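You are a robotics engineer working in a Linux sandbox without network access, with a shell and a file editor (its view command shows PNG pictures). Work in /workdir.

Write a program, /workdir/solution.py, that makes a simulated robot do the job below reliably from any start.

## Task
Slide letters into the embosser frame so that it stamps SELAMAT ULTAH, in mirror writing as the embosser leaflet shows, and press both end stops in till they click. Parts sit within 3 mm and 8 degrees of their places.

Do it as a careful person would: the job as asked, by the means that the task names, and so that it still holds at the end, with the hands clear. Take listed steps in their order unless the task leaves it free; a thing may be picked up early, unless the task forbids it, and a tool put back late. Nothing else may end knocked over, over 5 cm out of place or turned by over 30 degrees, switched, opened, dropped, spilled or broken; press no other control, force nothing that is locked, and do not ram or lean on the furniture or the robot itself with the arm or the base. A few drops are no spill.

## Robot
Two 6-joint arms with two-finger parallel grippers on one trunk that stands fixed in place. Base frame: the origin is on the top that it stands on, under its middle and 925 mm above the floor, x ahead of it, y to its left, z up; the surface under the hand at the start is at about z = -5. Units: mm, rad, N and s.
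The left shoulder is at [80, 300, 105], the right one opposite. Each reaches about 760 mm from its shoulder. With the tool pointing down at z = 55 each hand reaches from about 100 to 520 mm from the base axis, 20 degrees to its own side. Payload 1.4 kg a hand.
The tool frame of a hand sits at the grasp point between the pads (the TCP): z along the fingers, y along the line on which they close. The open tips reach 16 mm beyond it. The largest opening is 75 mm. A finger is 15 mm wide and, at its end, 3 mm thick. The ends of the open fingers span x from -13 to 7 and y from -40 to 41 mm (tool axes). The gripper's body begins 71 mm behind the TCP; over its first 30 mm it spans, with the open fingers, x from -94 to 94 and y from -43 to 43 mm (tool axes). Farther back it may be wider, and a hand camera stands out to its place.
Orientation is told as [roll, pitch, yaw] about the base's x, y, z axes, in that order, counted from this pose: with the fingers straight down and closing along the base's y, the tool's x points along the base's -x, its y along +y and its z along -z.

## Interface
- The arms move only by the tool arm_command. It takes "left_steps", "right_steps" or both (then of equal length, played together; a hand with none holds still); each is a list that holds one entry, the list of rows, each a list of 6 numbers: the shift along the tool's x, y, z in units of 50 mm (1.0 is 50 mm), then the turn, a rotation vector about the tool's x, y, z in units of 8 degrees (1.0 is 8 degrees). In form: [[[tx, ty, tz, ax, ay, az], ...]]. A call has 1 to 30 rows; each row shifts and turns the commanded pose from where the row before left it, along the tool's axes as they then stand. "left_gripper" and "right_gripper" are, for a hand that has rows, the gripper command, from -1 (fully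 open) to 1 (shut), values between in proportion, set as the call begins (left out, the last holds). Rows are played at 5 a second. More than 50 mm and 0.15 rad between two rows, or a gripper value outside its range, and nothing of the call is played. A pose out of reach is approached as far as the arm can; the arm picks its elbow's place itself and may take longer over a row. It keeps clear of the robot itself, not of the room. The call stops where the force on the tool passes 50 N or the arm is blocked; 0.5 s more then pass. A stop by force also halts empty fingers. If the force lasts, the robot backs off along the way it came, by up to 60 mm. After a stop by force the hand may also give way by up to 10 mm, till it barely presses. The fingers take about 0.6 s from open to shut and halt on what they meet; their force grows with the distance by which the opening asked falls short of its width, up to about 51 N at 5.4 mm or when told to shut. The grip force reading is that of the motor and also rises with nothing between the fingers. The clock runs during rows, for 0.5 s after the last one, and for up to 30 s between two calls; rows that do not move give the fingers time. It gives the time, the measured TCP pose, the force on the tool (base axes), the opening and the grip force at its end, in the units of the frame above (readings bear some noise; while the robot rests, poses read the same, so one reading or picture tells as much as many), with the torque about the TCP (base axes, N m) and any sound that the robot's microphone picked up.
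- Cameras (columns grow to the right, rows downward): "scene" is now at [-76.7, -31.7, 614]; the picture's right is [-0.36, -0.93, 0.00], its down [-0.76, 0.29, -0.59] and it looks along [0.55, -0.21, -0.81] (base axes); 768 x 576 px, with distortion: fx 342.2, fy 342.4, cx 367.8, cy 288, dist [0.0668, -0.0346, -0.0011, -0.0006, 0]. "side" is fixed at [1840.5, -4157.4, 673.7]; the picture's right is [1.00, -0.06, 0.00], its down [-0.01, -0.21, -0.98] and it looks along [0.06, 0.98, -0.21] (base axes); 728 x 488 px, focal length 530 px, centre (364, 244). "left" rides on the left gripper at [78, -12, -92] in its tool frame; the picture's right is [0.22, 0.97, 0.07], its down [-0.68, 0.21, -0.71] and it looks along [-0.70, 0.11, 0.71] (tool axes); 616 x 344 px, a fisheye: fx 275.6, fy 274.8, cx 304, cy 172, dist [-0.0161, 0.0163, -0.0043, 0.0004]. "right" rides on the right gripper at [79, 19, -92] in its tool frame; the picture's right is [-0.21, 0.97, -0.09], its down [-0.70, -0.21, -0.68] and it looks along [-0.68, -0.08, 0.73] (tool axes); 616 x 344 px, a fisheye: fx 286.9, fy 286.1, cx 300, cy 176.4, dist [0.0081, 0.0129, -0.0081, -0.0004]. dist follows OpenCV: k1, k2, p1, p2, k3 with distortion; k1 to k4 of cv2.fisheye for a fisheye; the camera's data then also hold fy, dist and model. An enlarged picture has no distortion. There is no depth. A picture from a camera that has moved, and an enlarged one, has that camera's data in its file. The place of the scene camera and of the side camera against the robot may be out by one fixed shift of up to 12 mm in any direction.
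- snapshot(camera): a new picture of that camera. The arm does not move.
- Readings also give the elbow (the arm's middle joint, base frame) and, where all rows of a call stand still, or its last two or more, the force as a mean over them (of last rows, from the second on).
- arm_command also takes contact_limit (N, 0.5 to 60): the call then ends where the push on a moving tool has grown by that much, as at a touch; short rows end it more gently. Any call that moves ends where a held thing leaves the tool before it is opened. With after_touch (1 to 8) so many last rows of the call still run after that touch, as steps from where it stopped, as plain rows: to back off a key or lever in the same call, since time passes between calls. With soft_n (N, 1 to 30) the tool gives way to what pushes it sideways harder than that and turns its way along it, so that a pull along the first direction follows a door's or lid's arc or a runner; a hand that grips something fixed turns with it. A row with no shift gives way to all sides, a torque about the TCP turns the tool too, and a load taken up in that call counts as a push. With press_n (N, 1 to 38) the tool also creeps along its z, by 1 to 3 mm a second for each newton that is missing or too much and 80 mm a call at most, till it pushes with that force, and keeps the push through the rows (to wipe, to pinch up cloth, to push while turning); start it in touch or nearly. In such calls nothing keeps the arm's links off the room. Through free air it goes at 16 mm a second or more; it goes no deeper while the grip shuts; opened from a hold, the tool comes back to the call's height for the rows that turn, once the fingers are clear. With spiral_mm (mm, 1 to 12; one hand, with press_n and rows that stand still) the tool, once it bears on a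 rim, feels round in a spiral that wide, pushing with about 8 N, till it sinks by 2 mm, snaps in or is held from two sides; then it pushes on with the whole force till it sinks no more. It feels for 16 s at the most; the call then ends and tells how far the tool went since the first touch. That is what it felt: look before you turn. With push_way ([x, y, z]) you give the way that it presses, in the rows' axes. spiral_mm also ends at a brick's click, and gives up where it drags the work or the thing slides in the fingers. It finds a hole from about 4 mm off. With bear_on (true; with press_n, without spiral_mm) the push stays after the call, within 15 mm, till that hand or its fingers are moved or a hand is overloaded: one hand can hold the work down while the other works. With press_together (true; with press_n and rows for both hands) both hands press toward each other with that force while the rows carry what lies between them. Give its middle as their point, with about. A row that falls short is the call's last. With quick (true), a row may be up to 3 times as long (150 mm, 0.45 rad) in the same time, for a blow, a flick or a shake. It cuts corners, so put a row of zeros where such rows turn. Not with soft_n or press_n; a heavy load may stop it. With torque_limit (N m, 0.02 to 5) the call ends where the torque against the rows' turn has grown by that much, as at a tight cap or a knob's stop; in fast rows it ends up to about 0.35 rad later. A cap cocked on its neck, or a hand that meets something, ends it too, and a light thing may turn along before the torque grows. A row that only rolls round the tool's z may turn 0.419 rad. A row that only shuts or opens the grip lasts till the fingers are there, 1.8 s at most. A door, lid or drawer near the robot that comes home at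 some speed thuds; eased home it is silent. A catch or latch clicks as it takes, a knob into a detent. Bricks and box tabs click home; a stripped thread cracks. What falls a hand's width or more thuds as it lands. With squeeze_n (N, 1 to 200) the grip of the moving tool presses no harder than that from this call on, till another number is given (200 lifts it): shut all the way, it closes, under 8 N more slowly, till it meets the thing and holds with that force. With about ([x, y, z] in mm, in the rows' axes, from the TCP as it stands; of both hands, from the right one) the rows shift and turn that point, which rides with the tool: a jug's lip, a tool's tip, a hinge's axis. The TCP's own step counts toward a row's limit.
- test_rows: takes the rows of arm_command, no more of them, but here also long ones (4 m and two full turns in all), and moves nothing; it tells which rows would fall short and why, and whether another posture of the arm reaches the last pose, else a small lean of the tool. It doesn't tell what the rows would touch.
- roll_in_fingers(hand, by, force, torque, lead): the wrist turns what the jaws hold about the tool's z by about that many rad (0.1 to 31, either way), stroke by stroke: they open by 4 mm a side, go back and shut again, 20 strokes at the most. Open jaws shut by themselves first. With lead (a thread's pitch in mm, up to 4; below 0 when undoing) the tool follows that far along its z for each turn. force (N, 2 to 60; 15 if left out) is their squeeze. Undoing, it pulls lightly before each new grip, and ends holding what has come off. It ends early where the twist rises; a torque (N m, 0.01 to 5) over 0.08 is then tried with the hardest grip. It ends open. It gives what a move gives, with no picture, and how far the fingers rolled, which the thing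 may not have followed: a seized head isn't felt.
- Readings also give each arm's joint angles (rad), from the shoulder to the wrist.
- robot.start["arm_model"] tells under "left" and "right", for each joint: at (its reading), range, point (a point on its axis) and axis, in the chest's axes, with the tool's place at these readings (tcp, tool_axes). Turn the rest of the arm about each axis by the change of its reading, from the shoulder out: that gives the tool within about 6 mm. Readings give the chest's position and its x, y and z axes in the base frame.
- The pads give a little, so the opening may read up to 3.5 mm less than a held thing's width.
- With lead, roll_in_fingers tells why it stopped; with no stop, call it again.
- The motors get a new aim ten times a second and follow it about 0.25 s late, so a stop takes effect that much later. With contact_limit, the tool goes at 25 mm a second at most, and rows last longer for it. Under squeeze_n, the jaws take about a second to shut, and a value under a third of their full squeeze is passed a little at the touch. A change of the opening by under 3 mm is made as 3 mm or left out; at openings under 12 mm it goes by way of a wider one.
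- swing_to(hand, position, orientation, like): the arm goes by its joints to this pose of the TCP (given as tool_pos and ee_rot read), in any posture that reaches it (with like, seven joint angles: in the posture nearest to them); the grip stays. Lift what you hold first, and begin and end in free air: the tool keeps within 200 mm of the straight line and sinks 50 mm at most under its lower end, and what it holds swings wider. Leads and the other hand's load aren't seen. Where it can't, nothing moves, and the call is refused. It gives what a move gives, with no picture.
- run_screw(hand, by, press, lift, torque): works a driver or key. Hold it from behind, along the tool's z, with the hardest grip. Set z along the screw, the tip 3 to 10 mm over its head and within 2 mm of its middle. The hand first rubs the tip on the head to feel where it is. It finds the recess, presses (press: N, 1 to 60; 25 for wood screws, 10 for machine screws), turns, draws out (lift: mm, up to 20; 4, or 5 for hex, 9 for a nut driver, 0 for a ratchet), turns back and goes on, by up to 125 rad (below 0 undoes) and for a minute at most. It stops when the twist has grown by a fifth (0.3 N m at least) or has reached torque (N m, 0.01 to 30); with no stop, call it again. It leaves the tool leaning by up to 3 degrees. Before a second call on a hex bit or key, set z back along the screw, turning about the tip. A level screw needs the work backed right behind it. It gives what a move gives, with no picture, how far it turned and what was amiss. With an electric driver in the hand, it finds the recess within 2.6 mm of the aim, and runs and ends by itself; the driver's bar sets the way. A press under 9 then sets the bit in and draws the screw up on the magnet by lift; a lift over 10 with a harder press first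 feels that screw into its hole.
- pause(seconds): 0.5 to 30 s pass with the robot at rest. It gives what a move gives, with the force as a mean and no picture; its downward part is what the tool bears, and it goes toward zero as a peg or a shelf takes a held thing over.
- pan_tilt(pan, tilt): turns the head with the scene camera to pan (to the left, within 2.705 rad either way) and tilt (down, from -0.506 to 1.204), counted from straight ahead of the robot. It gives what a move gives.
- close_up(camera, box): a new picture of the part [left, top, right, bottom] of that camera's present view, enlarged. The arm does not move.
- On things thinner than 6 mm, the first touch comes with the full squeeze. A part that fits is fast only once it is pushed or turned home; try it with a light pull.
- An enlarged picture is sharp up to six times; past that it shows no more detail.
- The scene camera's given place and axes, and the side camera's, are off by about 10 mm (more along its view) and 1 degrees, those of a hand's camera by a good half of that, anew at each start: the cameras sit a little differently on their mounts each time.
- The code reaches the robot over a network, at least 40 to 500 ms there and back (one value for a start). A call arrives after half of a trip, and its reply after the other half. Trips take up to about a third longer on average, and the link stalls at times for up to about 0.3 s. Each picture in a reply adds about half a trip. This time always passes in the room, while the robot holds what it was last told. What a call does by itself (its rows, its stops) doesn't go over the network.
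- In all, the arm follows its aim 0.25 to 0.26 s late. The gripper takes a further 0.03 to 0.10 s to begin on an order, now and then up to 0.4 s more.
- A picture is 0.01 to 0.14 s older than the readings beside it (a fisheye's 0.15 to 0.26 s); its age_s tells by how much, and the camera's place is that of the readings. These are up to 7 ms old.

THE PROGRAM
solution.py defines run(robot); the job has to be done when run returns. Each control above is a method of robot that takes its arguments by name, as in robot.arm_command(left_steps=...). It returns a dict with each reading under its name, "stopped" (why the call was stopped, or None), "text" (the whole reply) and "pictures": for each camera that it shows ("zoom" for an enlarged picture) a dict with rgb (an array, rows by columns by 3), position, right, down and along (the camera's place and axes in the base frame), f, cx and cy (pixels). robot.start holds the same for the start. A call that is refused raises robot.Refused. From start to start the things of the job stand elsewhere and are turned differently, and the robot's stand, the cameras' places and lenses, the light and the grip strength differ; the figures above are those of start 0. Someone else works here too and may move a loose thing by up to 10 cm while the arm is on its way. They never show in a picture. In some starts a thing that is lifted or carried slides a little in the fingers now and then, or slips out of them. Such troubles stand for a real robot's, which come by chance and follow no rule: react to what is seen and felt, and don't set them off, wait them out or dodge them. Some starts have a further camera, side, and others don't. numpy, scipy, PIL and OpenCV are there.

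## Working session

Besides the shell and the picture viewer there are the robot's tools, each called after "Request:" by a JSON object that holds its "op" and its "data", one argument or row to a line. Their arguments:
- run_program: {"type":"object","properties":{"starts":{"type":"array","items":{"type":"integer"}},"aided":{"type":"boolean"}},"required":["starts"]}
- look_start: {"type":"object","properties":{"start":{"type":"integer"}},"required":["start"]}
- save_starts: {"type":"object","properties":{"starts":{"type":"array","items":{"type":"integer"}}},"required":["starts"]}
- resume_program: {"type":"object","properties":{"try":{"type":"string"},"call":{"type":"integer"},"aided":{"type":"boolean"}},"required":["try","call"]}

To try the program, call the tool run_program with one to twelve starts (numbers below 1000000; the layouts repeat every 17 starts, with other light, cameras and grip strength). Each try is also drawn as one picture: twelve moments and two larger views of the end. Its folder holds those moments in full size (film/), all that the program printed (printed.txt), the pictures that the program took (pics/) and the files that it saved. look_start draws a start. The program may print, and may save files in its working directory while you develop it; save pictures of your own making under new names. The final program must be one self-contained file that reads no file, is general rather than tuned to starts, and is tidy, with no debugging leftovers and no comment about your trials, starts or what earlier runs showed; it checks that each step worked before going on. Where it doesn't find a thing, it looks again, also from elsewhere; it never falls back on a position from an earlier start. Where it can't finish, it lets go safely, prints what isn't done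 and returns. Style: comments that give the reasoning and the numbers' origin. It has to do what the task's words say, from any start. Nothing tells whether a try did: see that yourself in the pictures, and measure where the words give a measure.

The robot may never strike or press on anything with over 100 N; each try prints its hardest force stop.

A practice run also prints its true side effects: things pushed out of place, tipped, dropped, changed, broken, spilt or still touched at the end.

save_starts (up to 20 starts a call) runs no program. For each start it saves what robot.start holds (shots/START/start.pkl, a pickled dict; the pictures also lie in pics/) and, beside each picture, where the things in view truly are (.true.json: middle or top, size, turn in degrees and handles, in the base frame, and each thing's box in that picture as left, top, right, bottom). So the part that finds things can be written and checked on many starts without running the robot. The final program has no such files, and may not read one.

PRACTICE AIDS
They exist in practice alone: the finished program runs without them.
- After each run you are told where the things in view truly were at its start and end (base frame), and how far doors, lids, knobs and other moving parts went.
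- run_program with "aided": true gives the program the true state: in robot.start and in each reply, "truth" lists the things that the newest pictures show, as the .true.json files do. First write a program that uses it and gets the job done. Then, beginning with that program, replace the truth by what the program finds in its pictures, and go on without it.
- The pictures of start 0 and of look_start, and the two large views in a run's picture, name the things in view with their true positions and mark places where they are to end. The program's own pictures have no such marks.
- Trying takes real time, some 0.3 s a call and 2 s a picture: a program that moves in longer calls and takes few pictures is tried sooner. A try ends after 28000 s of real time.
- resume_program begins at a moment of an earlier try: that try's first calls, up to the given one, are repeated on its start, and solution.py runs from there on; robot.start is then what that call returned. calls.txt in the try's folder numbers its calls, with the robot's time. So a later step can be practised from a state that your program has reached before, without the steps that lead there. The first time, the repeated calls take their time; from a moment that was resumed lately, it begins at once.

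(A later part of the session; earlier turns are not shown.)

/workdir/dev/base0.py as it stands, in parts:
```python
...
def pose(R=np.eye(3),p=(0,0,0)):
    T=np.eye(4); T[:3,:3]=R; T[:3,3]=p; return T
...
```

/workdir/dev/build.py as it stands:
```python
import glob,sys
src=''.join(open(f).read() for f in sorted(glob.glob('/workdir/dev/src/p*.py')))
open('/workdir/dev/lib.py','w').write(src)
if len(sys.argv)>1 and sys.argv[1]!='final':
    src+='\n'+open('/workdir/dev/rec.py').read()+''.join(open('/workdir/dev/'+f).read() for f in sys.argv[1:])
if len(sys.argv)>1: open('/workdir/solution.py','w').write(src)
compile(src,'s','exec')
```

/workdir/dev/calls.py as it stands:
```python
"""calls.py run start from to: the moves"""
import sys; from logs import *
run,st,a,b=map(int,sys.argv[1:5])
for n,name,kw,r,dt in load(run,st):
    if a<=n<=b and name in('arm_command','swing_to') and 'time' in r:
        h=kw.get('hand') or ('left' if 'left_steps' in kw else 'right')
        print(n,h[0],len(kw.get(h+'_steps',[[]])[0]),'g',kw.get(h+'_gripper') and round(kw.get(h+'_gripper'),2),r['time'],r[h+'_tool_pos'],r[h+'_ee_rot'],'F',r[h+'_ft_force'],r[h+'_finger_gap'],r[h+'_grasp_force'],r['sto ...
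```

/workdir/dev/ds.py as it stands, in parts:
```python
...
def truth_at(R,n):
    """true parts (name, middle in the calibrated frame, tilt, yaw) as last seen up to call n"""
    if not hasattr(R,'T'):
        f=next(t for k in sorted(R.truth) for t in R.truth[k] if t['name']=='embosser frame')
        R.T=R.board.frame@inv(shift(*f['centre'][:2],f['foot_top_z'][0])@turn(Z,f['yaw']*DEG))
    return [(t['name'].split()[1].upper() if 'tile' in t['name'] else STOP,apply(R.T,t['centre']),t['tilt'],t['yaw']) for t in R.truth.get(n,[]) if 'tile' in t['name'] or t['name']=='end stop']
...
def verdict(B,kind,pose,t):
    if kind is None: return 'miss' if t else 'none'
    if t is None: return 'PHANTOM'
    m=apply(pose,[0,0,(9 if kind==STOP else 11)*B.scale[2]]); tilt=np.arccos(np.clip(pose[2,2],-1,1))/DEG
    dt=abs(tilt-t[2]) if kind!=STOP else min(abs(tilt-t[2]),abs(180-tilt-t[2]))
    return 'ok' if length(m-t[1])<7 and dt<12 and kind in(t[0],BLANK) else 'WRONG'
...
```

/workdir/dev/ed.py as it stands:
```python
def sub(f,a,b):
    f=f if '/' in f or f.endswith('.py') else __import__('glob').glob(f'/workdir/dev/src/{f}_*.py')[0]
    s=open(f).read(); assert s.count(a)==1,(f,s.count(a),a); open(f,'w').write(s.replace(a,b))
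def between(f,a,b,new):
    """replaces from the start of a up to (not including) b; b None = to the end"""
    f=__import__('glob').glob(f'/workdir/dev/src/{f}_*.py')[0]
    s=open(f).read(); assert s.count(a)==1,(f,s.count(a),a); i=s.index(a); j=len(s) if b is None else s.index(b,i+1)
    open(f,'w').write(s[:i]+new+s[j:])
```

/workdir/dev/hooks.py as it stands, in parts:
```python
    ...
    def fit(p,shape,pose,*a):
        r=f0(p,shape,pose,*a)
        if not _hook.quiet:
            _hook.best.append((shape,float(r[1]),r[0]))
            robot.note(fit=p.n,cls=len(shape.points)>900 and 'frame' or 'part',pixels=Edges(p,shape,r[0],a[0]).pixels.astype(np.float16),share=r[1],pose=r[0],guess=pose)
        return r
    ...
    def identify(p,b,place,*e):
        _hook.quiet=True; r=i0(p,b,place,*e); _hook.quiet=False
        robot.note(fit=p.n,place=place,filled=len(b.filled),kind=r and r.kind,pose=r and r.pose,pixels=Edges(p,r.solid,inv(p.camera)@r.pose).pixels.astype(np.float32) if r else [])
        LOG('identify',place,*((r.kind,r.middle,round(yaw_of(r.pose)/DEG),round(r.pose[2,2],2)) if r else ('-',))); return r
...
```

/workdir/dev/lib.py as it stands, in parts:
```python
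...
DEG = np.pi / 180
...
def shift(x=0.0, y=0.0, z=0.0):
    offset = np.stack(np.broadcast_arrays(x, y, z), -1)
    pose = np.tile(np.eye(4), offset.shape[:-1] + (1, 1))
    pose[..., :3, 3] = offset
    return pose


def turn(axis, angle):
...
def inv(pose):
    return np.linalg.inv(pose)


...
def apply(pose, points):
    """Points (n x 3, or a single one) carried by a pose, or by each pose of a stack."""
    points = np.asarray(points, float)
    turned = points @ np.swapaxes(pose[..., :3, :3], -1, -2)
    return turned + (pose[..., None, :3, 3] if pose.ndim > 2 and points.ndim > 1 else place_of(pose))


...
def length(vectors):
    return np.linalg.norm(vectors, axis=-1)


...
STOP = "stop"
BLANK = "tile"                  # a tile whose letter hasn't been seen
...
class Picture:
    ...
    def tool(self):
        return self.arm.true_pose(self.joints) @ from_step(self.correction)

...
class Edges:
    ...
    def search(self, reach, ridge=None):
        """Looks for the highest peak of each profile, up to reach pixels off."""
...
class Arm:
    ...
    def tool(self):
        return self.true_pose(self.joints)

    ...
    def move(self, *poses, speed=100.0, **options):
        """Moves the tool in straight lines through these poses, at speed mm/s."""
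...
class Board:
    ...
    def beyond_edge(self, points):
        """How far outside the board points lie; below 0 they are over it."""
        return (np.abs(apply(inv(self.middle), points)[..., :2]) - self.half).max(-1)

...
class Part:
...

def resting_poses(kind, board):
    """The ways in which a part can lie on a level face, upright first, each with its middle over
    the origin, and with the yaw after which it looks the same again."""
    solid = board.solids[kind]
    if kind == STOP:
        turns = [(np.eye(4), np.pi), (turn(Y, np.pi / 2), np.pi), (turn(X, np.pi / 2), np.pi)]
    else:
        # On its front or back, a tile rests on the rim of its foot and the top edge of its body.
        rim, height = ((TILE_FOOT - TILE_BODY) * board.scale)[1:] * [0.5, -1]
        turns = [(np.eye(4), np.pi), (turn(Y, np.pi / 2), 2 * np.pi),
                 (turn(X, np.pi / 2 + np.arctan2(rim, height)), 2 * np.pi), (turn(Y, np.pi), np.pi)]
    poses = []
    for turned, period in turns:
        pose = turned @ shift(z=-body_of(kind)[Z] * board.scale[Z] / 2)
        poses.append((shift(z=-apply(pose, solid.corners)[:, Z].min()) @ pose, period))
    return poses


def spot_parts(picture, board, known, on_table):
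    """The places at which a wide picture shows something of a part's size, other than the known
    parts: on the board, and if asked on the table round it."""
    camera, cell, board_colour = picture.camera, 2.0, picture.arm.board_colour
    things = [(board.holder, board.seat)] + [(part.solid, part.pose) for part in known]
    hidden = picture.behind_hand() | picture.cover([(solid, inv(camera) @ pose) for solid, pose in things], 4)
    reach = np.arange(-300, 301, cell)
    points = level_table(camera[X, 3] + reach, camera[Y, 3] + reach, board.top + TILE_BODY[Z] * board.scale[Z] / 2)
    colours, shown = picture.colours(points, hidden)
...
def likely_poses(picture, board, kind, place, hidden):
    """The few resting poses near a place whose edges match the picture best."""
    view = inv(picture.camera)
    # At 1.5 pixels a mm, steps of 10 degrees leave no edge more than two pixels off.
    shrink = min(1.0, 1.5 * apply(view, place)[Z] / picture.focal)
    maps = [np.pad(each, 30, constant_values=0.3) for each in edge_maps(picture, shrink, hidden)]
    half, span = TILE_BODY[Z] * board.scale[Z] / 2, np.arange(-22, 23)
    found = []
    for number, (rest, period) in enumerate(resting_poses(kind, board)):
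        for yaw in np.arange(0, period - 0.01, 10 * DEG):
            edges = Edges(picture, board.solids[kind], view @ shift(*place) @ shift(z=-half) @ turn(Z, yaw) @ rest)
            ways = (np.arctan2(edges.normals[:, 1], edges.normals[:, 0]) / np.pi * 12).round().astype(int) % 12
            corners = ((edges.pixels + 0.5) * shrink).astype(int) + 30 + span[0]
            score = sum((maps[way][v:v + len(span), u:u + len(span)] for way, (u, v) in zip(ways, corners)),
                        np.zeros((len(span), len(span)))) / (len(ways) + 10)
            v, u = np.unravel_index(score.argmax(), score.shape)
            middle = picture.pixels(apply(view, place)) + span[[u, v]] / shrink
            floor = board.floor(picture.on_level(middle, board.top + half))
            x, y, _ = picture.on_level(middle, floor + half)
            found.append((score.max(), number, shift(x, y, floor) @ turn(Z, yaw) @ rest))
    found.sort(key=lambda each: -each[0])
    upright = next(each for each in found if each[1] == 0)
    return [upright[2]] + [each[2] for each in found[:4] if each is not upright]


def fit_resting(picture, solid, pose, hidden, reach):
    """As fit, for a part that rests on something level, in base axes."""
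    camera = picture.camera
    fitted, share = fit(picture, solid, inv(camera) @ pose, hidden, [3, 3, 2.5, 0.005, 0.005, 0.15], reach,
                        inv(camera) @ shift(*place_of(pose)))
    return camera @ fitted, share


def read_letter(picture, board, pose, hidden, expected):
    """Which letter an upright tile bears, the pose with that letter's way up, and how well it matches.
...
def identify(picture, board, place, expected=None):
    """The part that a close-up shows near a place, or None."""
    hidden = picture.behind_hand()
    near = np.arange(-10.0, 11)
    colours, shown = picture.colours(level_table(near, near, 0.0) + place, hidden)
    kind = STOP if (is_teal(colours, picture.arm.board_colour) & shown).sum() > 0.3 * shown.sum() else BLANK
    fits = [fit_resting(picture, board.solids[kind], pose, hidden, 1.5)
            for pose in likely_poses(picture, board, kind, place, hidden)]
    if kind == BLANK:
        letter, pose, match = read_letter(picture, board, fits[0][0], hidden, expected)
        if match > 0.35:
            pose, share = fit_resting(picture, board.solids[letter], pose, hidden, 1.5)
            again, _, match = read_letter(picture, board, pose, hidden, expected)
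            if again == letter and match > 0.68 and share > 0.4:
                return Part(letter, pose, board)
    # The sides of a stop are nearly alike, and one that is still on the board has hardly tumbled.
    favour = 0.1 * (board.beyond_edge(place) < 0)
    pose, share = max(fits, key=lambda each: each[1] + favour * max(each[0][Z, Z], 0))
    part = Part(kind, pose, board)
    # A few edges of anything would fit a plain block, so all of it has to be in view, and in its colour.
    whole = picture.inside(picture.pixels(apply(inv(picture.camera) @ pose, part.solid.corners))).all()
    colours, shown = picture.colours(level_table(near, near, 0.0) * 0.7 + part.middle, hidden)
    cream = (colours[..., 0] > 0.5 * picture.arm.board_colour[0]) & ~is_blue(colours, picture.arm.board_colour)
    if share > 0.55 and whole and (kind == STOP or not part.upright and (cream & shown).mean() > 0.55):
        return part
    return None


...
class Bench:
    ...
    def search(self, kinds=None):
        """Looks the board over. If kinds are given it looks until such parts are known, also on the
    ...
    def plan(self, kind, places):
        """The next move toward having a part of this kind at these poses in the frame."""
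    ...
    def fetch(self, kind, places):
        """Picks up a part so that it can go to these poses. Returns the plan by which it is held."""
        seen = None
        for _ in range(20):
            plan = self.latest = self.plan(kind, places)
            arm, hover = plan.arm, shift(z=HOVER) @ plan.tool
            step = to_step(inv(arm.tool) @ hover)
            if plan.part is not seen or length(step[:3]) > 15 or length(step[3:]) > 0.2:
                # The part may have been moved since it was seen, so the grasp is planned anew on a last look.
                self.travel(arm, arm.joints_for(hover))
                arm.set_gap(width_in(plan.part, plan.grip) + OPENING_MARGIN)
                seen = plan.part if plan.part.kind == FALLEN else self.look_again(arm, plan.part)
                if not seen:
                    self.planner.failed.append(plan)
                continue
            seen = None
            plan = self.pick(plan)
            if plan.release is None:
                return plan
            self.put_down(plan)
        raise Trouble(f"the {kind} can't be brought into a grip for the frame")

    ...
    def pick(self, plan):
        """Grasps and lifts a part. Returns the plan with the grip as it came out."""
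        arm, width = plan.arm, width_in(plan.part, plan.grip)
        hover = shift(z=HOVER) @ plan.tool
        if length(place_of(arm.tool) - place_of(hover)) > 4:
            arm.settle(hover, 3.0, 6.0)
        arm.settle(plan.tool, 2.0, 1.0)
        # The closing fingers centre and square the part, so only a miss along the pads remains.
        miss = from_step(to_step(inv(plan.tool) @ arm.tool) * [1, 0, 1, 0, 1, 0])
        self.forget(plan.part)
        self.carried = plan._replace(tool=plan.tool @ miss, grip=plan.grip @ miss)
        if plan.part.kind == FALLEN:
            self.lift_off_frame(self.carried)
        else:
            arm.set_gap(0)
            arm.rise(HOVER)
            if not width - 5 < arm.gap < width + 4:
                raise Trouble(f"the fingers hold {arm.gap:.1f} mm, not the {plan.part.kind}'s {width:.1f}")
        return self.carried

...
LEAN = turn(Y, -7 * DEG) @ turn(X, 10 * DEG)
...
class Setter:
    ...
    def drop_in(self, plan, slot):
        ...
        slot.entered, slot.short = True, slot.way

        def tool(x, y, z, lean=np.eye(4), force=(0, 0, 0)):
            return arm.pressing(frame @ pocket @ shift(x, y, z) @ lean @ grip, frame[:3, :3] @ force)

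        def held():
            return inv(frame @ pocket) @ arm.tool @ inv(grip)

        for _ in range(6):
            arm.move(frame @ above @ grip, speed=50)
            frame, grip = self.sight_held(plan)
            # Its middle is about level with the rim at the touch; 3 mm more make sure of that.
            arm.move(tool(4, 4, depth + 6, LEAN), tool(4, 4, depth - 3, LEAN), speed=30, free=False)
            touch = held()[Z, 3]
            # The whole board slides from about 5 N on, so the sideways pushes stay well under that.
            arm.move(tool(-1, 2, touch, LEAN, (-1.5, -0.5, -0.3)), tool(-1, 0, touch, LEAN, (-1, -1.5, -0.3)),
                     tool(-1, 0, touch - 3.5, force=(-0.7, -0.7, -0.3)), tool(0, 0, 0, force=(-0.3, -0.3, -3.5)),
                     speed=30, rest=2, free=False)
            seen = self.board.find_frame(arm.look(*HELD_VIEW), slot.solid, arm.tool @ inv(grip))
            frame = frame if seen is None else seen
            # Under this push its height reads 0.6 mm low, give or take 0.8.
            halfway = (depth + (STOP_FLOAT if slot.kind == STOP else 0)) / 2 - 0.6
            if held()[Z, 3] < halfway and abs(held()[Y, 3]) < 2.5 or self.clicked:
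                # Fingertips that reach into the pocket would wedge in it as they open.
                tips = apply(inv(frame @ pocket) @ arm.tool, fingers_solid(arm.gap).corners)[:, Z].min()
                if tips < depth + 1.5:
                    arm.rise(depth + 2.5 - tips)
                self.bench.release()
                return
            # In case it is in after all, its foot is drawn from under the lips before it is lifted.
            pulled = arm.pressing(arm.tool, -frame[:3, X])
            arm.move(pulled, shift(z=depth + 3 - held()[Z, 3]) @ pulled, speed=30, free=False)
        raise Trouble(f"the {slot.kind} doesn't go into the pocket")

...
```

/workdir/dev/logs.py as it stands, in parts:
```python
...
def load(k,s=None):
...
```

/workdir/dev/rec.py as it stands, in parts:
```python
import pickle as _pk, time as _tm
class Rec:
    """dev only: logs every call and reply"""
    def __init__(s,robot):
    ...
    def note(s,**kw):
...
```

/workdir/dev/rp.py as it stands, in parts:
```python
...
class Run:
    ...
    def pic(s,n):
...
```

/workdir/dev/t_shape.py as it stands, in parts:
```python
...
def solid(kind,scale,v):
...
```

```bash
cd /workdir/dev; ./fl 21 20 745 761 150; python calls.py 21 20 750 760 | cut -c1-140; cat t_tr.py; python t_tr.py 21 20 749 760 "end stop" | cut -c1-140; python show.py 21 20 3 480 751 754 757
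```

```text
[747]   gap 25.2
[749]   held slip [ 0.7 -0.9  2.1] frame [ 0.3 -0.8  1.2] rel [-0.3  6.9 34.4 10.5 -5.4  0. ] F [-1.4, 3.8, -1.6] [0.86, 0.85]
[751]   held slip [-0.3  0.2  2.3] frame [ 0.2 -0.5  1.4] rel [-8.2  4.2 13.9 10.6 -6.6  2. ] F [2.9, -5.0, 1.1] [0.84, 0.88]
[754]   dip [-6.3 -4.2  7.5 -0.5  0.7 -0.1] depth 6.9 tips 10.7 F [0.1, -0.2, 7.8] 0.91
[757]   held slip [-0.5  0.2  2.6] frame [ 0.  -0.7  1.1] rel [-3.9  1.  12.8  9.5 -6.3  0.5] F [2.4, -3.0, 0.6] [0.87, 0.84]
[760]   dip [-5.9 -4.1  7.5 -0.5  0.9  0.1] depth 6.9 tips 10.7 F [1.1, -2.3, 10.7] 0.91
750 l 4 g None 1203.9 [309.3, -58.2, 58.4] [0.211, -0.314, -1.621] F [2.9, -5.0, 1.1] 25.2 55.9 
752 l 6 g None 1206.9 [307.7, -68.7, 50.9] [0.202, -0.314, -1.649] F [0.8, -1.6, 3.3] 25.2 55.6 
753 l 14 g None 1210.5 [304.0, -63.3, 49.8] [0.003, -0.19, -1.611] F [0.1, -0.2, 7.8] 25.2 55.8 
755 l 4 g None 1213.1 [302.7, -58.8, 57.4] [0.002, -0.169, -1.611] F [-0.9, 0.5, -1.2] 25.2 56.2 
756 l 4 g None 1214.7 [304.7, -63.8, 57.1] [0.197, -0.311, -1.649] F [2.4, -3.0, 0.6] 25.2 56.6 
758 l 5 g None 1217.5 [307.7, -69.1, 50.9] [0.206, -0.319, -1.651] F [0.9, -1.5, 4.5] 25.2 55.9 
759 l 14 g None 1221.1 [304.2, -64.1, 49.7] [0.007, -0.19, -1.611] F [1.1, -2.3, 10.7] 25.2 55.4 
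import sys; from logs import *
run,st,a,b=map(int,sys.argv[1:5]); keys=sys.argv[5:]
for n,name,kw,r,dt in load(run,st):
    if a<=n<=b and r.get('truth'):
        print(n,name,[ {k:v for k,v in t.items() if k not in('box','size','handles')} for t in r['truth'] if any(k in str(t.get('name')) for k in keys)])
749 close_up [{'name': 'end stop', 'centre': [355.0, -43.0, 25.0], 'yaw': -90.0, 'tilt': 0, 'foot_top_z': [16.0, 34.0]}, {'name': 'end stop'
750 arm_command [{'name': 'end stop', 'centre': [355.0, -43.0, 25.0], 'yaw': -90.0, 'tilt': 0, 'foot_top_z': [16.0, 34.0]}, {'name': 'end st
751 close_up [{'name': 'end stop', 'centre': [355.0, -43.0, 25.0], 'yaw': -90.0, 'tilt': 0, 'foot_top_z': [16.0, 34.0]}, {'name': 'end stop'
752 arm_command [{'name': 'end stop', 'centre': [355.0, -43.0, 25.0], 'yaw': -90.0, 'tilt': 0, 'foot_top_z': [16.0, 34.0]}, {'name': 'end st
753 arm_command [{'name': 'end stop', 'centre': [355.0, -43.0, 25.0], 'yaw': -90.0, 'tilt': 0, 'foot_top_z': [16.0, 34.0]}, {'name': 'end st
754 close_up [{'name': 'end stop', 'centre': [355.0, -43.0, 25.0], 'yaw': -90.0, 'tilt': 0, 'foot_top_z': [16.0, 34.0]}, {'name': 'end stop'
755 arm_command [{'name': 'end stop', 'centre': [355.0, -43.0, 25.0], 'yaw': -90.0, 'tilt': 0, 'foot_top_z': [16.0, 34.0]}, {'name': 'end st
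756 arm_command [{'name': 'end stop', 'centre': [355.0, -43.0, 25.0], 'yaw': -90.0, 'tilt': 0, 'foot_top_z': [16.0, 34.0]}, {'name': 'end st
757 close_up [{'name': 'end stop', 'centre': [355.0, -43.0, 25.0], 'yaw': -90.0, 'tilt': 0, 'foot_top_z': [16.0, 34.0]}, {'name': 'end stop'
758 arm_command [{'name': 'end stop', 'centre': [355.0, -43.0, 25.0], 'yaw': -90.0, 'tilt': 0, 'foot_top_z': [16.0, 34.0]}, {'name': 'end st
759 arm_command [{'name': 'end stop', 'centre': [355.0, -43.0, 25.0], 'yaw': -90.0, 'tilt': 0, 'foot_top_z': [16.0, 34.0]}, {'name': 'end st
760 close_up [{'name': 'end stop', 'centre': [355.0, -43.0, 25.0], 'yaw': -90.0, 'tilt': 0, 'foot_top_z': [16.0, 34.0]}, {'name': 'end stop'
```

View /workdir/view/a.png

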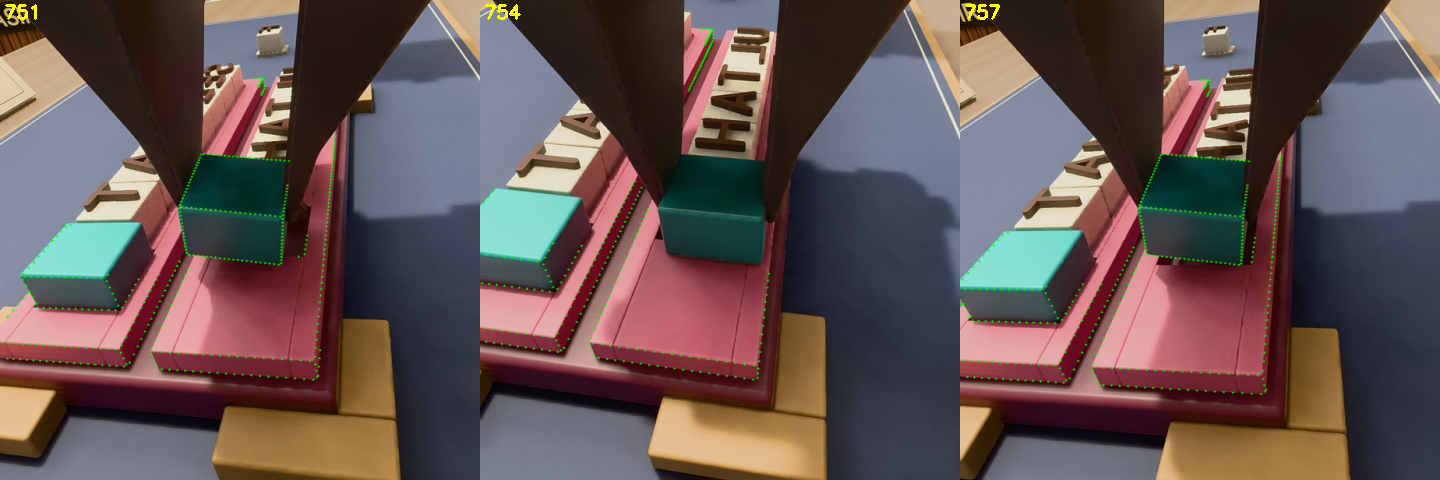

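```bash
cd /workdir/dev; cat > t_tr.py <<'E'
import sys; from logs import *
run,st,a,b=map(int,sys.argv[1:5]); keys=sys.argv[5:]
for n,name,kw,r,dt in load(run,st):
    if a<=n<=b and r.get('truth') and name!='close_up':
        print(n,*[ [*map(int,t['centre']),int(t['yaw']),t['tilt'],int(t['foot_top_z'][0])] for t in r['truth'] if any(k in str(t.get('name')) for k in keys)])
E
python t_tr.py 21 20 749 766 "end stop" "h tile" frame; python t_tr.py 21 20 884 888 "end stop" "h tile" frame
cat > t_dips.py <<'E'
import glob,re,collections,sys
C=collections.Counter()
for d in sorted(sum((glob.glob(f'/workdir/runs/{int(r):03d}_start*/dev.txt') for r in sys.argv[1:]),[])):
    cur=None; rows=[]
    for l in open(d):
        m=re.match(r'\[(\d+)\] pick (\w+) (\w+) .* tilt (-?\d+) .*to frame',l)
        if m: cur=[m.groups(),[]]; rows.append(cur)
        m=re.search(r'dip \[(.*?)\]',l)
        if m and cur: cur[1].append([float(x) for x in m.group(1).split()[:3]])
    for g,ds in rows:
        if ds: C[g[1]=='stop',min(len(ds),3)]+=1
        if len(ds)>1: print(d[14:-8],*g,len(ds),ds[:2])
print(sorted(C.items()))
E
python t_dips.py 18 19 21 | cut -c1-130
```

```text
750 [308, -87, 27, -89, 0, 16] [355, -43, 25, -90, 0, 16] [311, -55, 38, 91, 13, 25] [332, -113, 13, -89, 0, 3]
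752 [308, -87, 27, -89, 0, 16] [355, -43, 25, -90, 0, 16] [311, -65, 31, 90, 13, 18] [332, -113, 13, -89, 0, 3]
753 [308, -86, 27, -90, 0, 16] [355, -43, 25, -90, 0, 16] [304, -58, 32, 90, 2, 22] [332, -113, 13, -89, 0, 3]
755 [308, -86, 27, -90, 0, 16] [355, -43, 25, -90, 0, 16] [303, -53, 38, 90, 1, 29] [332, -113, 13, -89, 0, 3]
756 [308, -86, 27, -90, 0, 16] [355, -43, 25, -90, 0, 16] [308, -59, 37, 90, 13, 24] [332, -113, 13, -89, 0, 3]
758 [309, -87, 27, -89, 0, 16] [355, -43, 25, -90, 0, 16] [311, -65, 31, 89, 13, 19] [332, -113, 13, -89, 0, 3]
759 [309, -87, 27, -89, 0, 16] [355, -43, 25, -90, 0, 16] [304, -58, 32, 90, 2, 22] [332, -113, 13, -89, 0, 3]
761 [309, -87, 27, -89, 0, 16] [355, -43, 25, -90, 0, 16] [303, -52, 36, 90, 1, 27] [332, -113, 13, -89, 0, 3]
762 [309, -87, 27, -89, 0, 16] [355, -43, 25, -90, 0, 16] [309, -59, 35, 89, 13, 23] [332, -113, 13, -89, 0, 3]
764 [309, -87, 27, -89, 0, 16] [355, -43, 25, -90, 0, 16] [311, -65, 31, 90, 14, 18] [332, -113, 13, -89, 0, 3]
765 [309, -87, 27, -89, 0, 16] [355, -43, 25, -90, 0, 16] [304, -58, 32, 90, 2, 22] [332, -113, 13, -89, 0, 3]
884 [309, -87, 27, -89, 0, 16] [355, -43, 25, -90, 0, 16] [308, -61, 38, 91, 11, 26] [332, -113, 13, -89, 0, 3]
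886 [309, -87, 27, -89, 0, 16] [355, -43, 25, -90, 0, 16] [309, -65, 30, 91, 11, 18] [332, -113, 13, -89, 0, 3]
887 [309, -87, 27, -89, 0, 16] [355, -43, 25, -90, 0, 16] [309, -64, 26, 91, 2, 16] [332, -113, 13, -89, 0, 3]
018_start13 121 E right 24 2 [[-7.1, -5.1, 6.2], [-0.5, -0.3, 0.6]]
018_start13 609 U right 16 2 [[-5.8, -1.6, 5.0], [-0.7, -0.0, 0.5]]
019_start8 261 stop right 4 2 [[-4.6, -1.5, 6.7], [-0.9, 0.3, -0.1]]
019_start9 392 A right 4 6 [[-4.2, -0.5, 23.3], [8.4, 1.9, 20.1]]
019_start9 451 A right 20 6 [[-8.8, -5.5, 18.5], [-5.4, -5.0, 18.6]]
019_start9 511 A right 4 6 [[-2.6, -3.9, 18.3], [-1.0, -2.7, 18.2]]
019_start9 836 A right 4 6 [[-5.5, -4.9, 18.2], [-3.8, -3.5, 18.1]]
019_start9 894 A right 20 6 [[-3.6, -3.7, 18.4], [-4.8, -2.9, 18.4]]
019_start9 951 A right 4 6 [[-4.0, -4.5, 17.9], [-3.1, -4.0, 18.1]]
019_start9 1142 A right 4 6 [[-2.8, -4.3, 18.9], [-3.7, -4.0, 18.1]]
021_start20 699 H left 13 2 [[-4.3, 0.6, 6.3], [-0.6, 0.0, -0.3]]
021_start20 739 stop left 8 6 [[-6.3, -4.2, 7.5], [-5.9, -4.1, 7.5]]
021_start20 801 stop left 7 6 [[-6.1, -2.8, 7.5], [-3.7, -1.9, 7.5]]
021_start36 77 S right 20 3 [[-3.8, -2.3, 7.4], [-4.7, -1.3, 7.5]]
021_start36 197 A right 20 2 [[-3.7, -3.3, 7.3], [-1.7, 0.0, -0.8]]
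[((False, 1), 253), ((False, 2), 4), ((False, 3), 8), ((True, 1), 53), ((True, 2), 1), ((True, 3), 2)]
```

```bash
cd /workdir/dev; cat > e6.py <<'E'
from ed import *
sub('p8','''        for _ in range(6):
            arm.move(frame @ above @ grip, speed=50)
''','''        down = 0.3
        for _ in range(6):
            arm.move(frame @ above @ grip, speed=50)
''')
sub('p8','''            arm.move(tool(-1, 2, touch, LEAN, (-1.5, -0.5, -0.3)), tool(-1, 0, touch, LEAN, (-1, -1.5, -0.3)),
                     tool(-1, 0, touch - 3.5, force=(-0.7, -0.7, -0.3)), tool(0, 0, 0, force=(-0.3, -0.3, -3.5)),
''','''            arm.move(tool(-1, 2, touch, LEAN, (-1.5, -0.5, -down)), tool(-1, 0, touch, LEAN, (-1, -1.5, -down)),
                     tool(-1, 0, touch - 3.5, force=(-0.7, -0.7, -down)), tool(0, 0, 0, force=(-0.3, -0.3, -3.5)),
''')
sub('p8','''            # In case it is in after all,''','''            # If it has ridden over the walls, it is held down harder the next time.
            down = min(down + 0.8, 3.5) if held()[:2, 3].sum() < -2 else 0.3
            # In case it is in after all,''')
sub('p7','''        seen = None
        for _ in range(20):''','''        seen, approached = None, []
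        for _ in range(20):''')
sub('p7','''                    self.planner.failed.append(plan)
                continue
            seen = None
''','''                    self.planner.failed.append(plan)
                elif len(approached) > 1:
                    # Two grasps can each look the worse from their own side, and would take turns.
                    self.planner.failed.append(approached[-1])
                approached.append(plan)
                continue
            seen, approached = None, []
''')
sub('p7','''            if not width - 5 < arm.gap < width + 4:
''','''            # A lying tile may be caught by the rims of its foot, which will do for standing it up.
            widest = width if plan.part.upright else np.ptp(plan.part.solid.corners @ plan.grip[:3, Y])
            if not width - 5 < arm.gap < widest + 4:
''')
sub('p5','''def resting_poses(kind, board):
    """The ways in which a part can lie on a level face, upright first, each with its middle over
    the origin, and with the yaw after which it looks the same again."""
''','''def resting_poses(kind, board, by_edge):
    """The ways in which a part can lie, upright first, each with its middle over the origin, and
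    with the yaw after which it looks the same again."""
''')
sub('p5','''    poses = []
    for turned, period in turns:''','''    if by_edge:
        # One side of its underside may rest on the board's edge, and the other on the table.
        tilts = np.arcsin((board.top - board.table) / np.ptp(solid.corners, axis=0)[:2])
        turns += [(turn(Y, tilts[X]), 2 * np.pi), (turn(X, tilts[Y]), 2 * np.pi)]
    poses = []
    for turned, period in turns:''')
sub('p5','''def spot_parts(''','''def leans(pose):
    return 0.5 < pose[Z, Z] < 0.97


def spot_parts(''')
sub('p5','enumerate(resting_poses(kind, board)):','enumerate(resting_poses(kind, board, abs(board.beyond_edge(place)) < 30)):')
sub('p5','''            found.append((score.max(), number, shift(x, y, floor) @ turn(Z, yaw) @ rest))
''','''            pose = shift(x, y, floor) @ turn(Z, yaw) @ rest
            foot, head = board.beyond_edge(apply(pose, [(0, 0, 0), (0, 0, 2 * half)]))
            if not leans(pose) or foot < 18 and head > foot + 5:
                found.append((score.max(), number, pose))
''')
sub('p5','''    """As fit, for a part that rests on something level, in base axes."""
    camera = picture.camera
    fitted, share = fit(picture, solid, inv(camera) @ pose, hidden, [3, 3, 2.5, 0.005, 0.005, 0.15], reach,''','''    """As fit, for a part at rest, in base axes. Its tilt is known unless it leans."""
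    camera, tilt = picture.camera, 0.15 if leans(pose) else 0.005
    fitted, share = fit(picture, solid, inv(camera) @ pose, hidden, [3, 3, 2.5, tilt, tilt, 0.15], reach,''')
E
PYTHONPATH=. python e6.py; python build.py hooks.py
cat > t_lean.py <<'E'
from ds import *; import re,glob,sys
from multiprocessing import Pool
def one(d):
    run,st=map(int,re.findall(r'(\d+)_start(\d+)',d)[0]); out=[]
    R=Run(run,st); nb=[n for n,kw in R.notes if 'board' in kw]+[10**6]
    for k in R.ids:
        if abs(R.board.beyond_edge(k['place']))>30 or k['fit']>nb[1]-40: continue
        p=R.pic(k['fit']); r=identify(p,R.board,k['place'],k['kind'])
        T=[t for t in truth_at(R,k['fit']) if length(t[1][:2]-k['place'][:2])<25]
        t=T[0] if T else None
        v0,v1=verdict(R.board,k['kind'],k['pose'],t),verdict(R.board,r and r.kind,r and r.pose,t)
        out.append((st,k['fit'],v0,v1,t and (t[0],t[2]),r and (r.kind,round(np.arccos(min(1,r.pose[2,2]))/DEG),t and (r.middle-t[1]).round())))
    return out
with Pool(2) as P: A=sum(P.map(one,sorted(glob.glob('/workdir/runs/021_start*'))),[])
print(Counter((a[2],a[3]) for a in A))
for a in A:
    if a[2]!=a[3]: print(*a)
E
time python t_lean.py | cut -c1-150
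```

```text
Counter({('none', 'none'): 355, ('ok', 'ok'): 78, ('miss', 'miss'): 27, ('miss', 'ok'): 21, ('none', 'PHANTOM'): 9, ('PHANTOM', 'PHANTOM'): 4, ('WRONG
19 79 ok miss ('A', 103) None
19 569 none PHANTOM None ('tile', 44, None)
19 570 none PHANTOM None ('tile', 40, None)
19 578 none PHANTOM None ('tile', 31, None)
19 579 none PHANTOM None ('tile', 38, None)
20 509 ok WRONG ('L', 90) ('tile', 32, array([ 3., -1.,  6.]))
36 59 miss ok ('T', 32) ('tile', 33, array([-1., -5., -3.]))
36 489 miss ok ('T', 31) ('tile', 32, array([ 4., -6., -1.]))
36 494 miss ok ('T', 31) ('tile', 31, array([0., 1., 1.]))
36 585 miss ok ('T', 31) ('tile', 32, array([-1.,  2., -1.]))
36 599 miss ok ('T', 31) ('tile', 31, array([-0.,  3., -4.]))
36 613 miss ok ('T', 31) ('tile', 34, array([-4.,  3., -0.]))
36 675 miss ok ('T', 31) ('tile', 31, array([ 2., -1., -2.]))
36 680 miss WRONG ('T', 31) ('tile', 31, array([-4., -7., -3.]))
36 697 miss ok ('T', 31) ('tile', 32, array([-0., -4., -3.]))
36 751 miss ok ('T', 31) ('tile', 32, array([ 2., -5., -1.]))
36 756 miss ok ('T', 31) ('tile', 30, array([-0.,  1.,  1.]))
36 768 none PHANTOM None ('tile', 32, None)
36 801 miss ok ('T', 31) ('tile', 32, array([-1.,  2., -1.]))
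36 819 miss ok ('T', 31) ('tile', 31, array([-0.,  3., -3.]))
36 841 miss ok ('T', 31) ('tile', 26, array([ 3., -0.,  1.]))
36 867 miss ok ('T', 31) ('tile', 32, array([ 2., -1., -2.]))
36 872 miss WRONG ('T', 31) ('tile', 31, array([-5., -7., -3.]))
36 888 miss ok ('T', 31) ('tile', 32, array([ 0., -4., -3.]))
36 904 none PHANTOM None ('tile', 39, None)
36 941 miss ok ('T', 31) ('tile', 32, array([ 2., -5., -1.]))
36 945 miss ok ('T', 31) ('tile', 31, array([-0.,  1.,  0.]))
36 998 miss ok ('T', 31) ('tile', 32, array([-1.,  2., -1.]))
36 1013 miss ok ('T', 31) ('tile', 31, array([-0.,  3., -4.]))
36 1024 miss ok ('T', 31) ('tile', 31, array([-4.,  2., -1.]))
36 1028 miss ok ('T', 31) ('tile', 34, array([-4.,  3.,  0.]))
39 64 none PHANTOM None ('tile', 28, None)
39 85 none PHANTOM None ('tile', 37, None)
39 86 none PHANTOM None ('tile', 47, None)
real	1m20.005s
user	2m35.236s
sys	0m1.782s
```

```bash
cd /workdir/dev; cat > e7.py <<'E'
from ed import *
sub('p5','for number, (rest, period) in enumerate(resting_poses(kind, board, abs(board.beyond_edge(place)) < 30)):','for rest, period in resting_poses(kind, board, abs(board.beyond_edge(place)) < 30):')
sub('p5','found.append((score.max(), number, pose))','found.append((score.max(), pose))')
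between('p5','    found.sort(key=lambda each: -each[0])','\n\ndef fit_resting','''    poses = [pose for _, pose in sorted(found, key=lambda each: -each[0])]
    level = [pose for pose in poses if not leans(pose)]
    upright = next(pose for pose in level if pose[Z, Z] > 0.5)
    return [upright] + [pose for pose in level[:4] if pose is not upright] + list(filter(leans, poses))[:2]
''')
sub('p5','"""The few resting poses near a place whose edges match the picture best."""','"""The few resting poses near a place whose edges match the picture best, an upright one first."""')
between('p5','''    if kind == BLANK:
        letter, pose, match''','    part = Part(kind, pose, board)\n    # A few','''    faces_up = [fits[0][0]] + [pose for pose, _ in fits if leans(pose)]
    for pose in faces_up if kind == BLANK else ():
        letter, pose, match = read_letter(picture, board, pose, hidden, expected)
        if match > 0.35:
            pose, share = fit_resting(picture, board.solids[letter], pose, hidden, 1.5)
            again, _, match = read_letter(picture, board, pose, hidden, expected)
            if again == letter and match > 0.68 and share > 0.4:
                return Part(letter, pose, board)
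    # The sides of a stop are nearly alike, and one that is still on the board has hardly tumbled.
    favour = 0.1 * (board.beyond_edge(place) < 0)
    pose, share = max((each for each in fits if kind == STOP or not leans(each[0])),
                      key=lambda each: each[1] + (-0.1 if leans(each[0]) else favour * max(each[0][Z, Z], 0)))
''')
E
PYTHONPATH=. python e7.py; python build.py hooks.py; python t_lean.py | cut -c1-210 | head -34
```

```text
Counter({('none', 'none'): 359, ('ok', 'ok'): 80, ('miss', 'miss'): 25, ('miss', 'ok'): 21, ('none', 'PHANTOM'): 5, ('miss', 'WRONG'): 4, ('PHANTOM', 'PHANTOM'): 4, ('WRONG', 'WRONG'): 2})
19 51 none PHANTOM None ('L', 46, None)
19 551 none PHANTOM None ('T', 40, None)
19 569 none PHANTOM None ('L', 34, None)
19 579 none PHANTOM None ('L', 38, None)
19 583 none PHANTOM None ('L', 38, None)
36 59 miss ok ('T', 32) ('T', 33, array([-1., -5., -3.]))
36 489 miss ok ('T', 31) ('T', 32, array([ 4., -6., -1.]))
36 494 miss ok ('T', 31) ('T', 31, array([0., 1., 1.]))
36 585 miss ok ('T', 31) ('T', 32, array([-1.,  2., -1.]))
36 599 miss ok ('T', 31) ('T', 32, array([-0.,  4., -5.]))
36 610 miss ok ('T', 31) ('T', 32, array([-4.,  2., -1.]))
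36 613 miss WRONG ('T', 31) ('A', 34, array([-4.,  3.,  0.]))
36 648 miss ok ('T', 31) ('T', 31, array([ 2., -1., -0.]))
36 675 miss ok ('T', 31) ('T', 31, array([ 2., -1., -2.]))
36 680 miss WRONG ('T', 31) ('T', 31, array([-4., -7., -3.]))
36 697 miss ok ('T', 31) ('T', 32, array([-0., -4., -3.]))
36 751 miss ok ('T', 31) ('T', 32, array([ 2., -5., -1.]))
36 756 miss ok ('T', 31) ('T', 30, array([-0.,  1.,  1.]))
36 801 miss ok ('T', 31) ('T', 32, array([-1.,  2., -1.]))
36 819 miss ok ('T', 31) ('T', 32, array([-0.,  4., -4.]))
36 841 miss ok ('T', 31) ('T', 31, array([ 2., -1., -0.]))
36 867 miss ok ('T', 31) ('T', 32, array([ 2., -1., -2.]))
36 872 miss WRONG ('T', 31) ('T', 31, array([-5., -7., -4.]))
36 888 miss ok ('T', 31) ('T', 32, array([ 0., -4., -3.]))
36 941 miss ok ('T', 31) ('T', 32, array([ 2., -5., -1.]))
36 945 miss ok ('T', 31) ('T', 31, array([0., 1., 0.]))
36 998 miss ok ('T', 31) ('T', 32, array([-1.,  2., -1.]))
36 1013 miss ok ('T', 31) ('T', 32, array([-0.,  4., -5.]))
36 1024 miss ok ('T', 31) ('T', 32, array([-4.,  2., -1.]))
36 1028 miss WRONG ('T', 31) ('A', 34, array([-3.,  3.,  0.]))
```

```bash
cd /workdir/dev; python show.py 21 19 5 280 51 551 569 579 583; cp /workdir/view/a.png /workdir/view/b.png; cat > t_lean2.py <<'E'
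from ds import *
rl,fr=lib.read_letter,lib.fit_resting
def rl2(*a):
    r=rl(*a); out.append((r[0],round(float(r[2]),2))); return r
def fr2(*a):
    r=fr(*a); out.append(round(float(r[1]),2)); return r
lib.read_letter,lib.fit_resting=rl2,fr2
for st,ns in ((19,(51,551,569,579,583)),(36,(59,489,494,599,610,613,648,680,756,1028))):
    R=Run(21,st)
    for k in R.ids:
        if k['fit'] in ns:
            out=[]; r=lib.identify(R.pic(k['fit']),R.board,k['place']); print(st,k['fit'],out[-3:])
E
python t_lean2.py
```

```text
19 51 [('L', 0.76), 0.48, ('L', 0.71)]
19 551 [('T', 0.72), 0.44, ('T', 0.75)]
19 569 [('L', 0.7), 0.58, ('L', 0.74)]
19 579 [('L', 0.77), 0.48, ('L', 0.74)]
19 583 [('L', 0.63), 0.45, ('L', 0.73)]
36 59 [('T', 0.92), 0.71, ('T', 0.91)]
36 489 [('T', 0.94), 0.68, ('T', 0.94)]
36 494 [('T', 0.94), 0.71, ('T', 0.94)]
36 599 [('T', 0.9), 0.62, ('T', 0.9)]
36 610 [('T', 0.72), 0.6, ('T', 0.82)]
36 613 [('A', 0.77), 0.57, ('A', 0.77)]
36 648 [('T', 0.85), 0.78, ('T', 0.94)]
36 680 [('T', 0.81), 0.61, ('T', 0.82)]
36 756 [('T', 0.94), 0.69, ('T', 0.94)]
36 1028 [('A', 0.74), 0.55, ('A', 0.73)]
```

View /workdir/view/b.png

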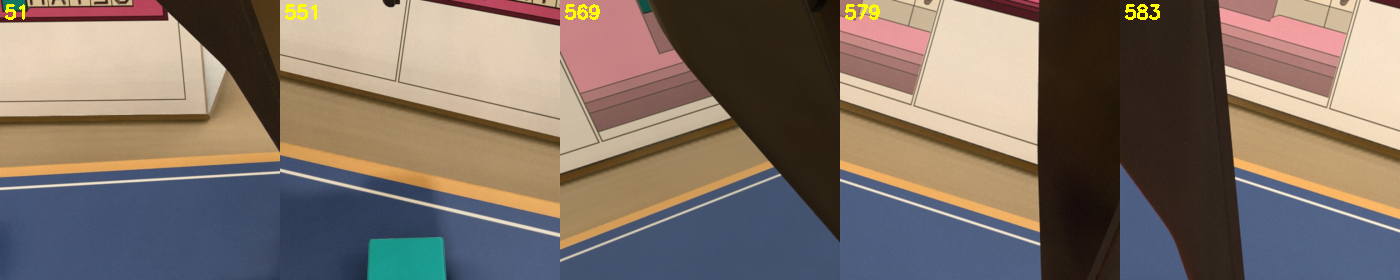

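```bash
cd /workdir/dev; cat > e8.py <<'E'
from ed import *
sub('p5','''            if again == letter and match > 0.68 and share > 0.4:
''','''            # Beside the board, the leaflet's brown foot can match a leaning L by up to 0.75.
            if again == letter and match > (0.8 if leans(pose) else 0.68) and share > 0.4:
''')
sub('t_lean.py','if a[2]!=a[3]: print(*a)',"if a[3] in('PHANTOM','WRONG') or a[3]=='miss' and a[0]!=36: print(*a)")
E
PYTHONPATH=. python e8.py; python build.py hooks.py; python t_lean.py | cut -c1-210 | head -24; cat t_plan.py | head -30
```

```text
Counter({('none', 'none'): 364, ('ok', 'ok'): 80, ('miss', 'miss'): 27, ('miss', 'ok'): 21, ('PHANTOM', 'PHANTOM'): 4, ('WRONG', 'WRONG'): 2, ('miss', 'WRONG'): 2})
19 479 WRONG WRONG ('A', 103) ('tile', 102, array([ 6., -3., -1.]))
19 544 miss miss ('T', 103) None
20 52 miss miss ('A', 0) None
20 68 miss miss ('L', 90) None
36 680 miss WRONG ('T', 31) ('T', 31, array([-4., -7., -3.]))
36 872 miss WRONG ('T', 31) ('T', 31, array([-5., -7., -4.]))
37 44 miss miss ('S', 0) None
37 50 WRONG WRONG ('M', 0) ('M', 0, array([ 5.,  3., -5.]))
38 52 PHANTOM PHANTOM None ('L', 0, None)
39 47 PHANTOM PHANTOM None ('tile', 90, None)
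46 42 miss miss ('H', 0) None
46 62 miss miss ('H', 0) None
46 501 PHANTOM PHANTOM None ('tile', 90, None)
46 516 PHANTOM PHANTOM None ('tile', 103, None)
46 522 miss miss ('H', 0) None
46 557 miss miss ('H', 0) None
import sys,time
from off import *
def truth_parts(truth,B):
    P=[]
    for t in truth:
        if 'tile' in t['name'] or 'end stop' in t['name']:
            k=STOP if 'stop' in t['name'] else t['name'][7].upper(); R=resting_poses(k if k==STOP else BLANK,B)
            P.append(Part(k,shift(*t['at'][:2],B.floor(t['at']))@turn(Z,t['yw'])@R[0 if t['tilt']<10 else 1 if t['tilt']<95 else 2][0],B))
    return P
if __name__=='__main__':
  for s in map(int,sys.argv[1:]):
    arms,pics,truth,B=calibrated(6,s); loose=truth_parts(truth,B); PL=Planner(B,list(arms.values()),loose); print('start',s)
    for row,word in enumerate(ROWS):
        for i,k in enumerate((*word,STOP)):
            places=[B.frame@B.in_channel(row,x) for x in (ROW_START[row]+11.7,max(ROW_END[row]-10-20.2*i,ROW_START[row]+11.7))]
            out=k
            for n in range(5):
                C=[p for p in loose if p.kind==k]; t=time.time()
                if not C: break
                pl=min((PL.direct(p,places) for p in C),key=lambda p:p.cost)
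                if pl.cost>4.5: pl=min((PL.indirect(p,places) for p in C),key=lambda p:p.cost)
                if pl.arm is None: out+=' NONE '+str(C[0].middle.round()); break
                T=pl.tool; a=pl.arm
                r=PL.route(a,a.joints_for(shift(z=HOVER)@T)); c=PL.clearance(a,a.true_pose(np.array(r)),30,pl.part).min(); a.joints=r[-1]
                r=PL.route(a,a.joints_for(shift(z=HOVER)@(places[0] if pl.release is None else pl.release)@pl.grip)); a.joints=r[-1]
                out+=f' | {a.name[0]} {pl.cost:.1f} {pl.part.middle[:2].round()} tilt {np.arcsin(T[Z,X])/DEG:.0f} clr {c:.0f} rows {len(r)} {time.time()-t:.1f}s'
                if pl.release is None: loose.remove(pl.part); break
                R=pl.release
                pl.part.pose=R if R[2,2]<0.7 else shift(*R[:2,3],B.top)@turn(Z,yaw_of(R))
            print('  ',out)
```

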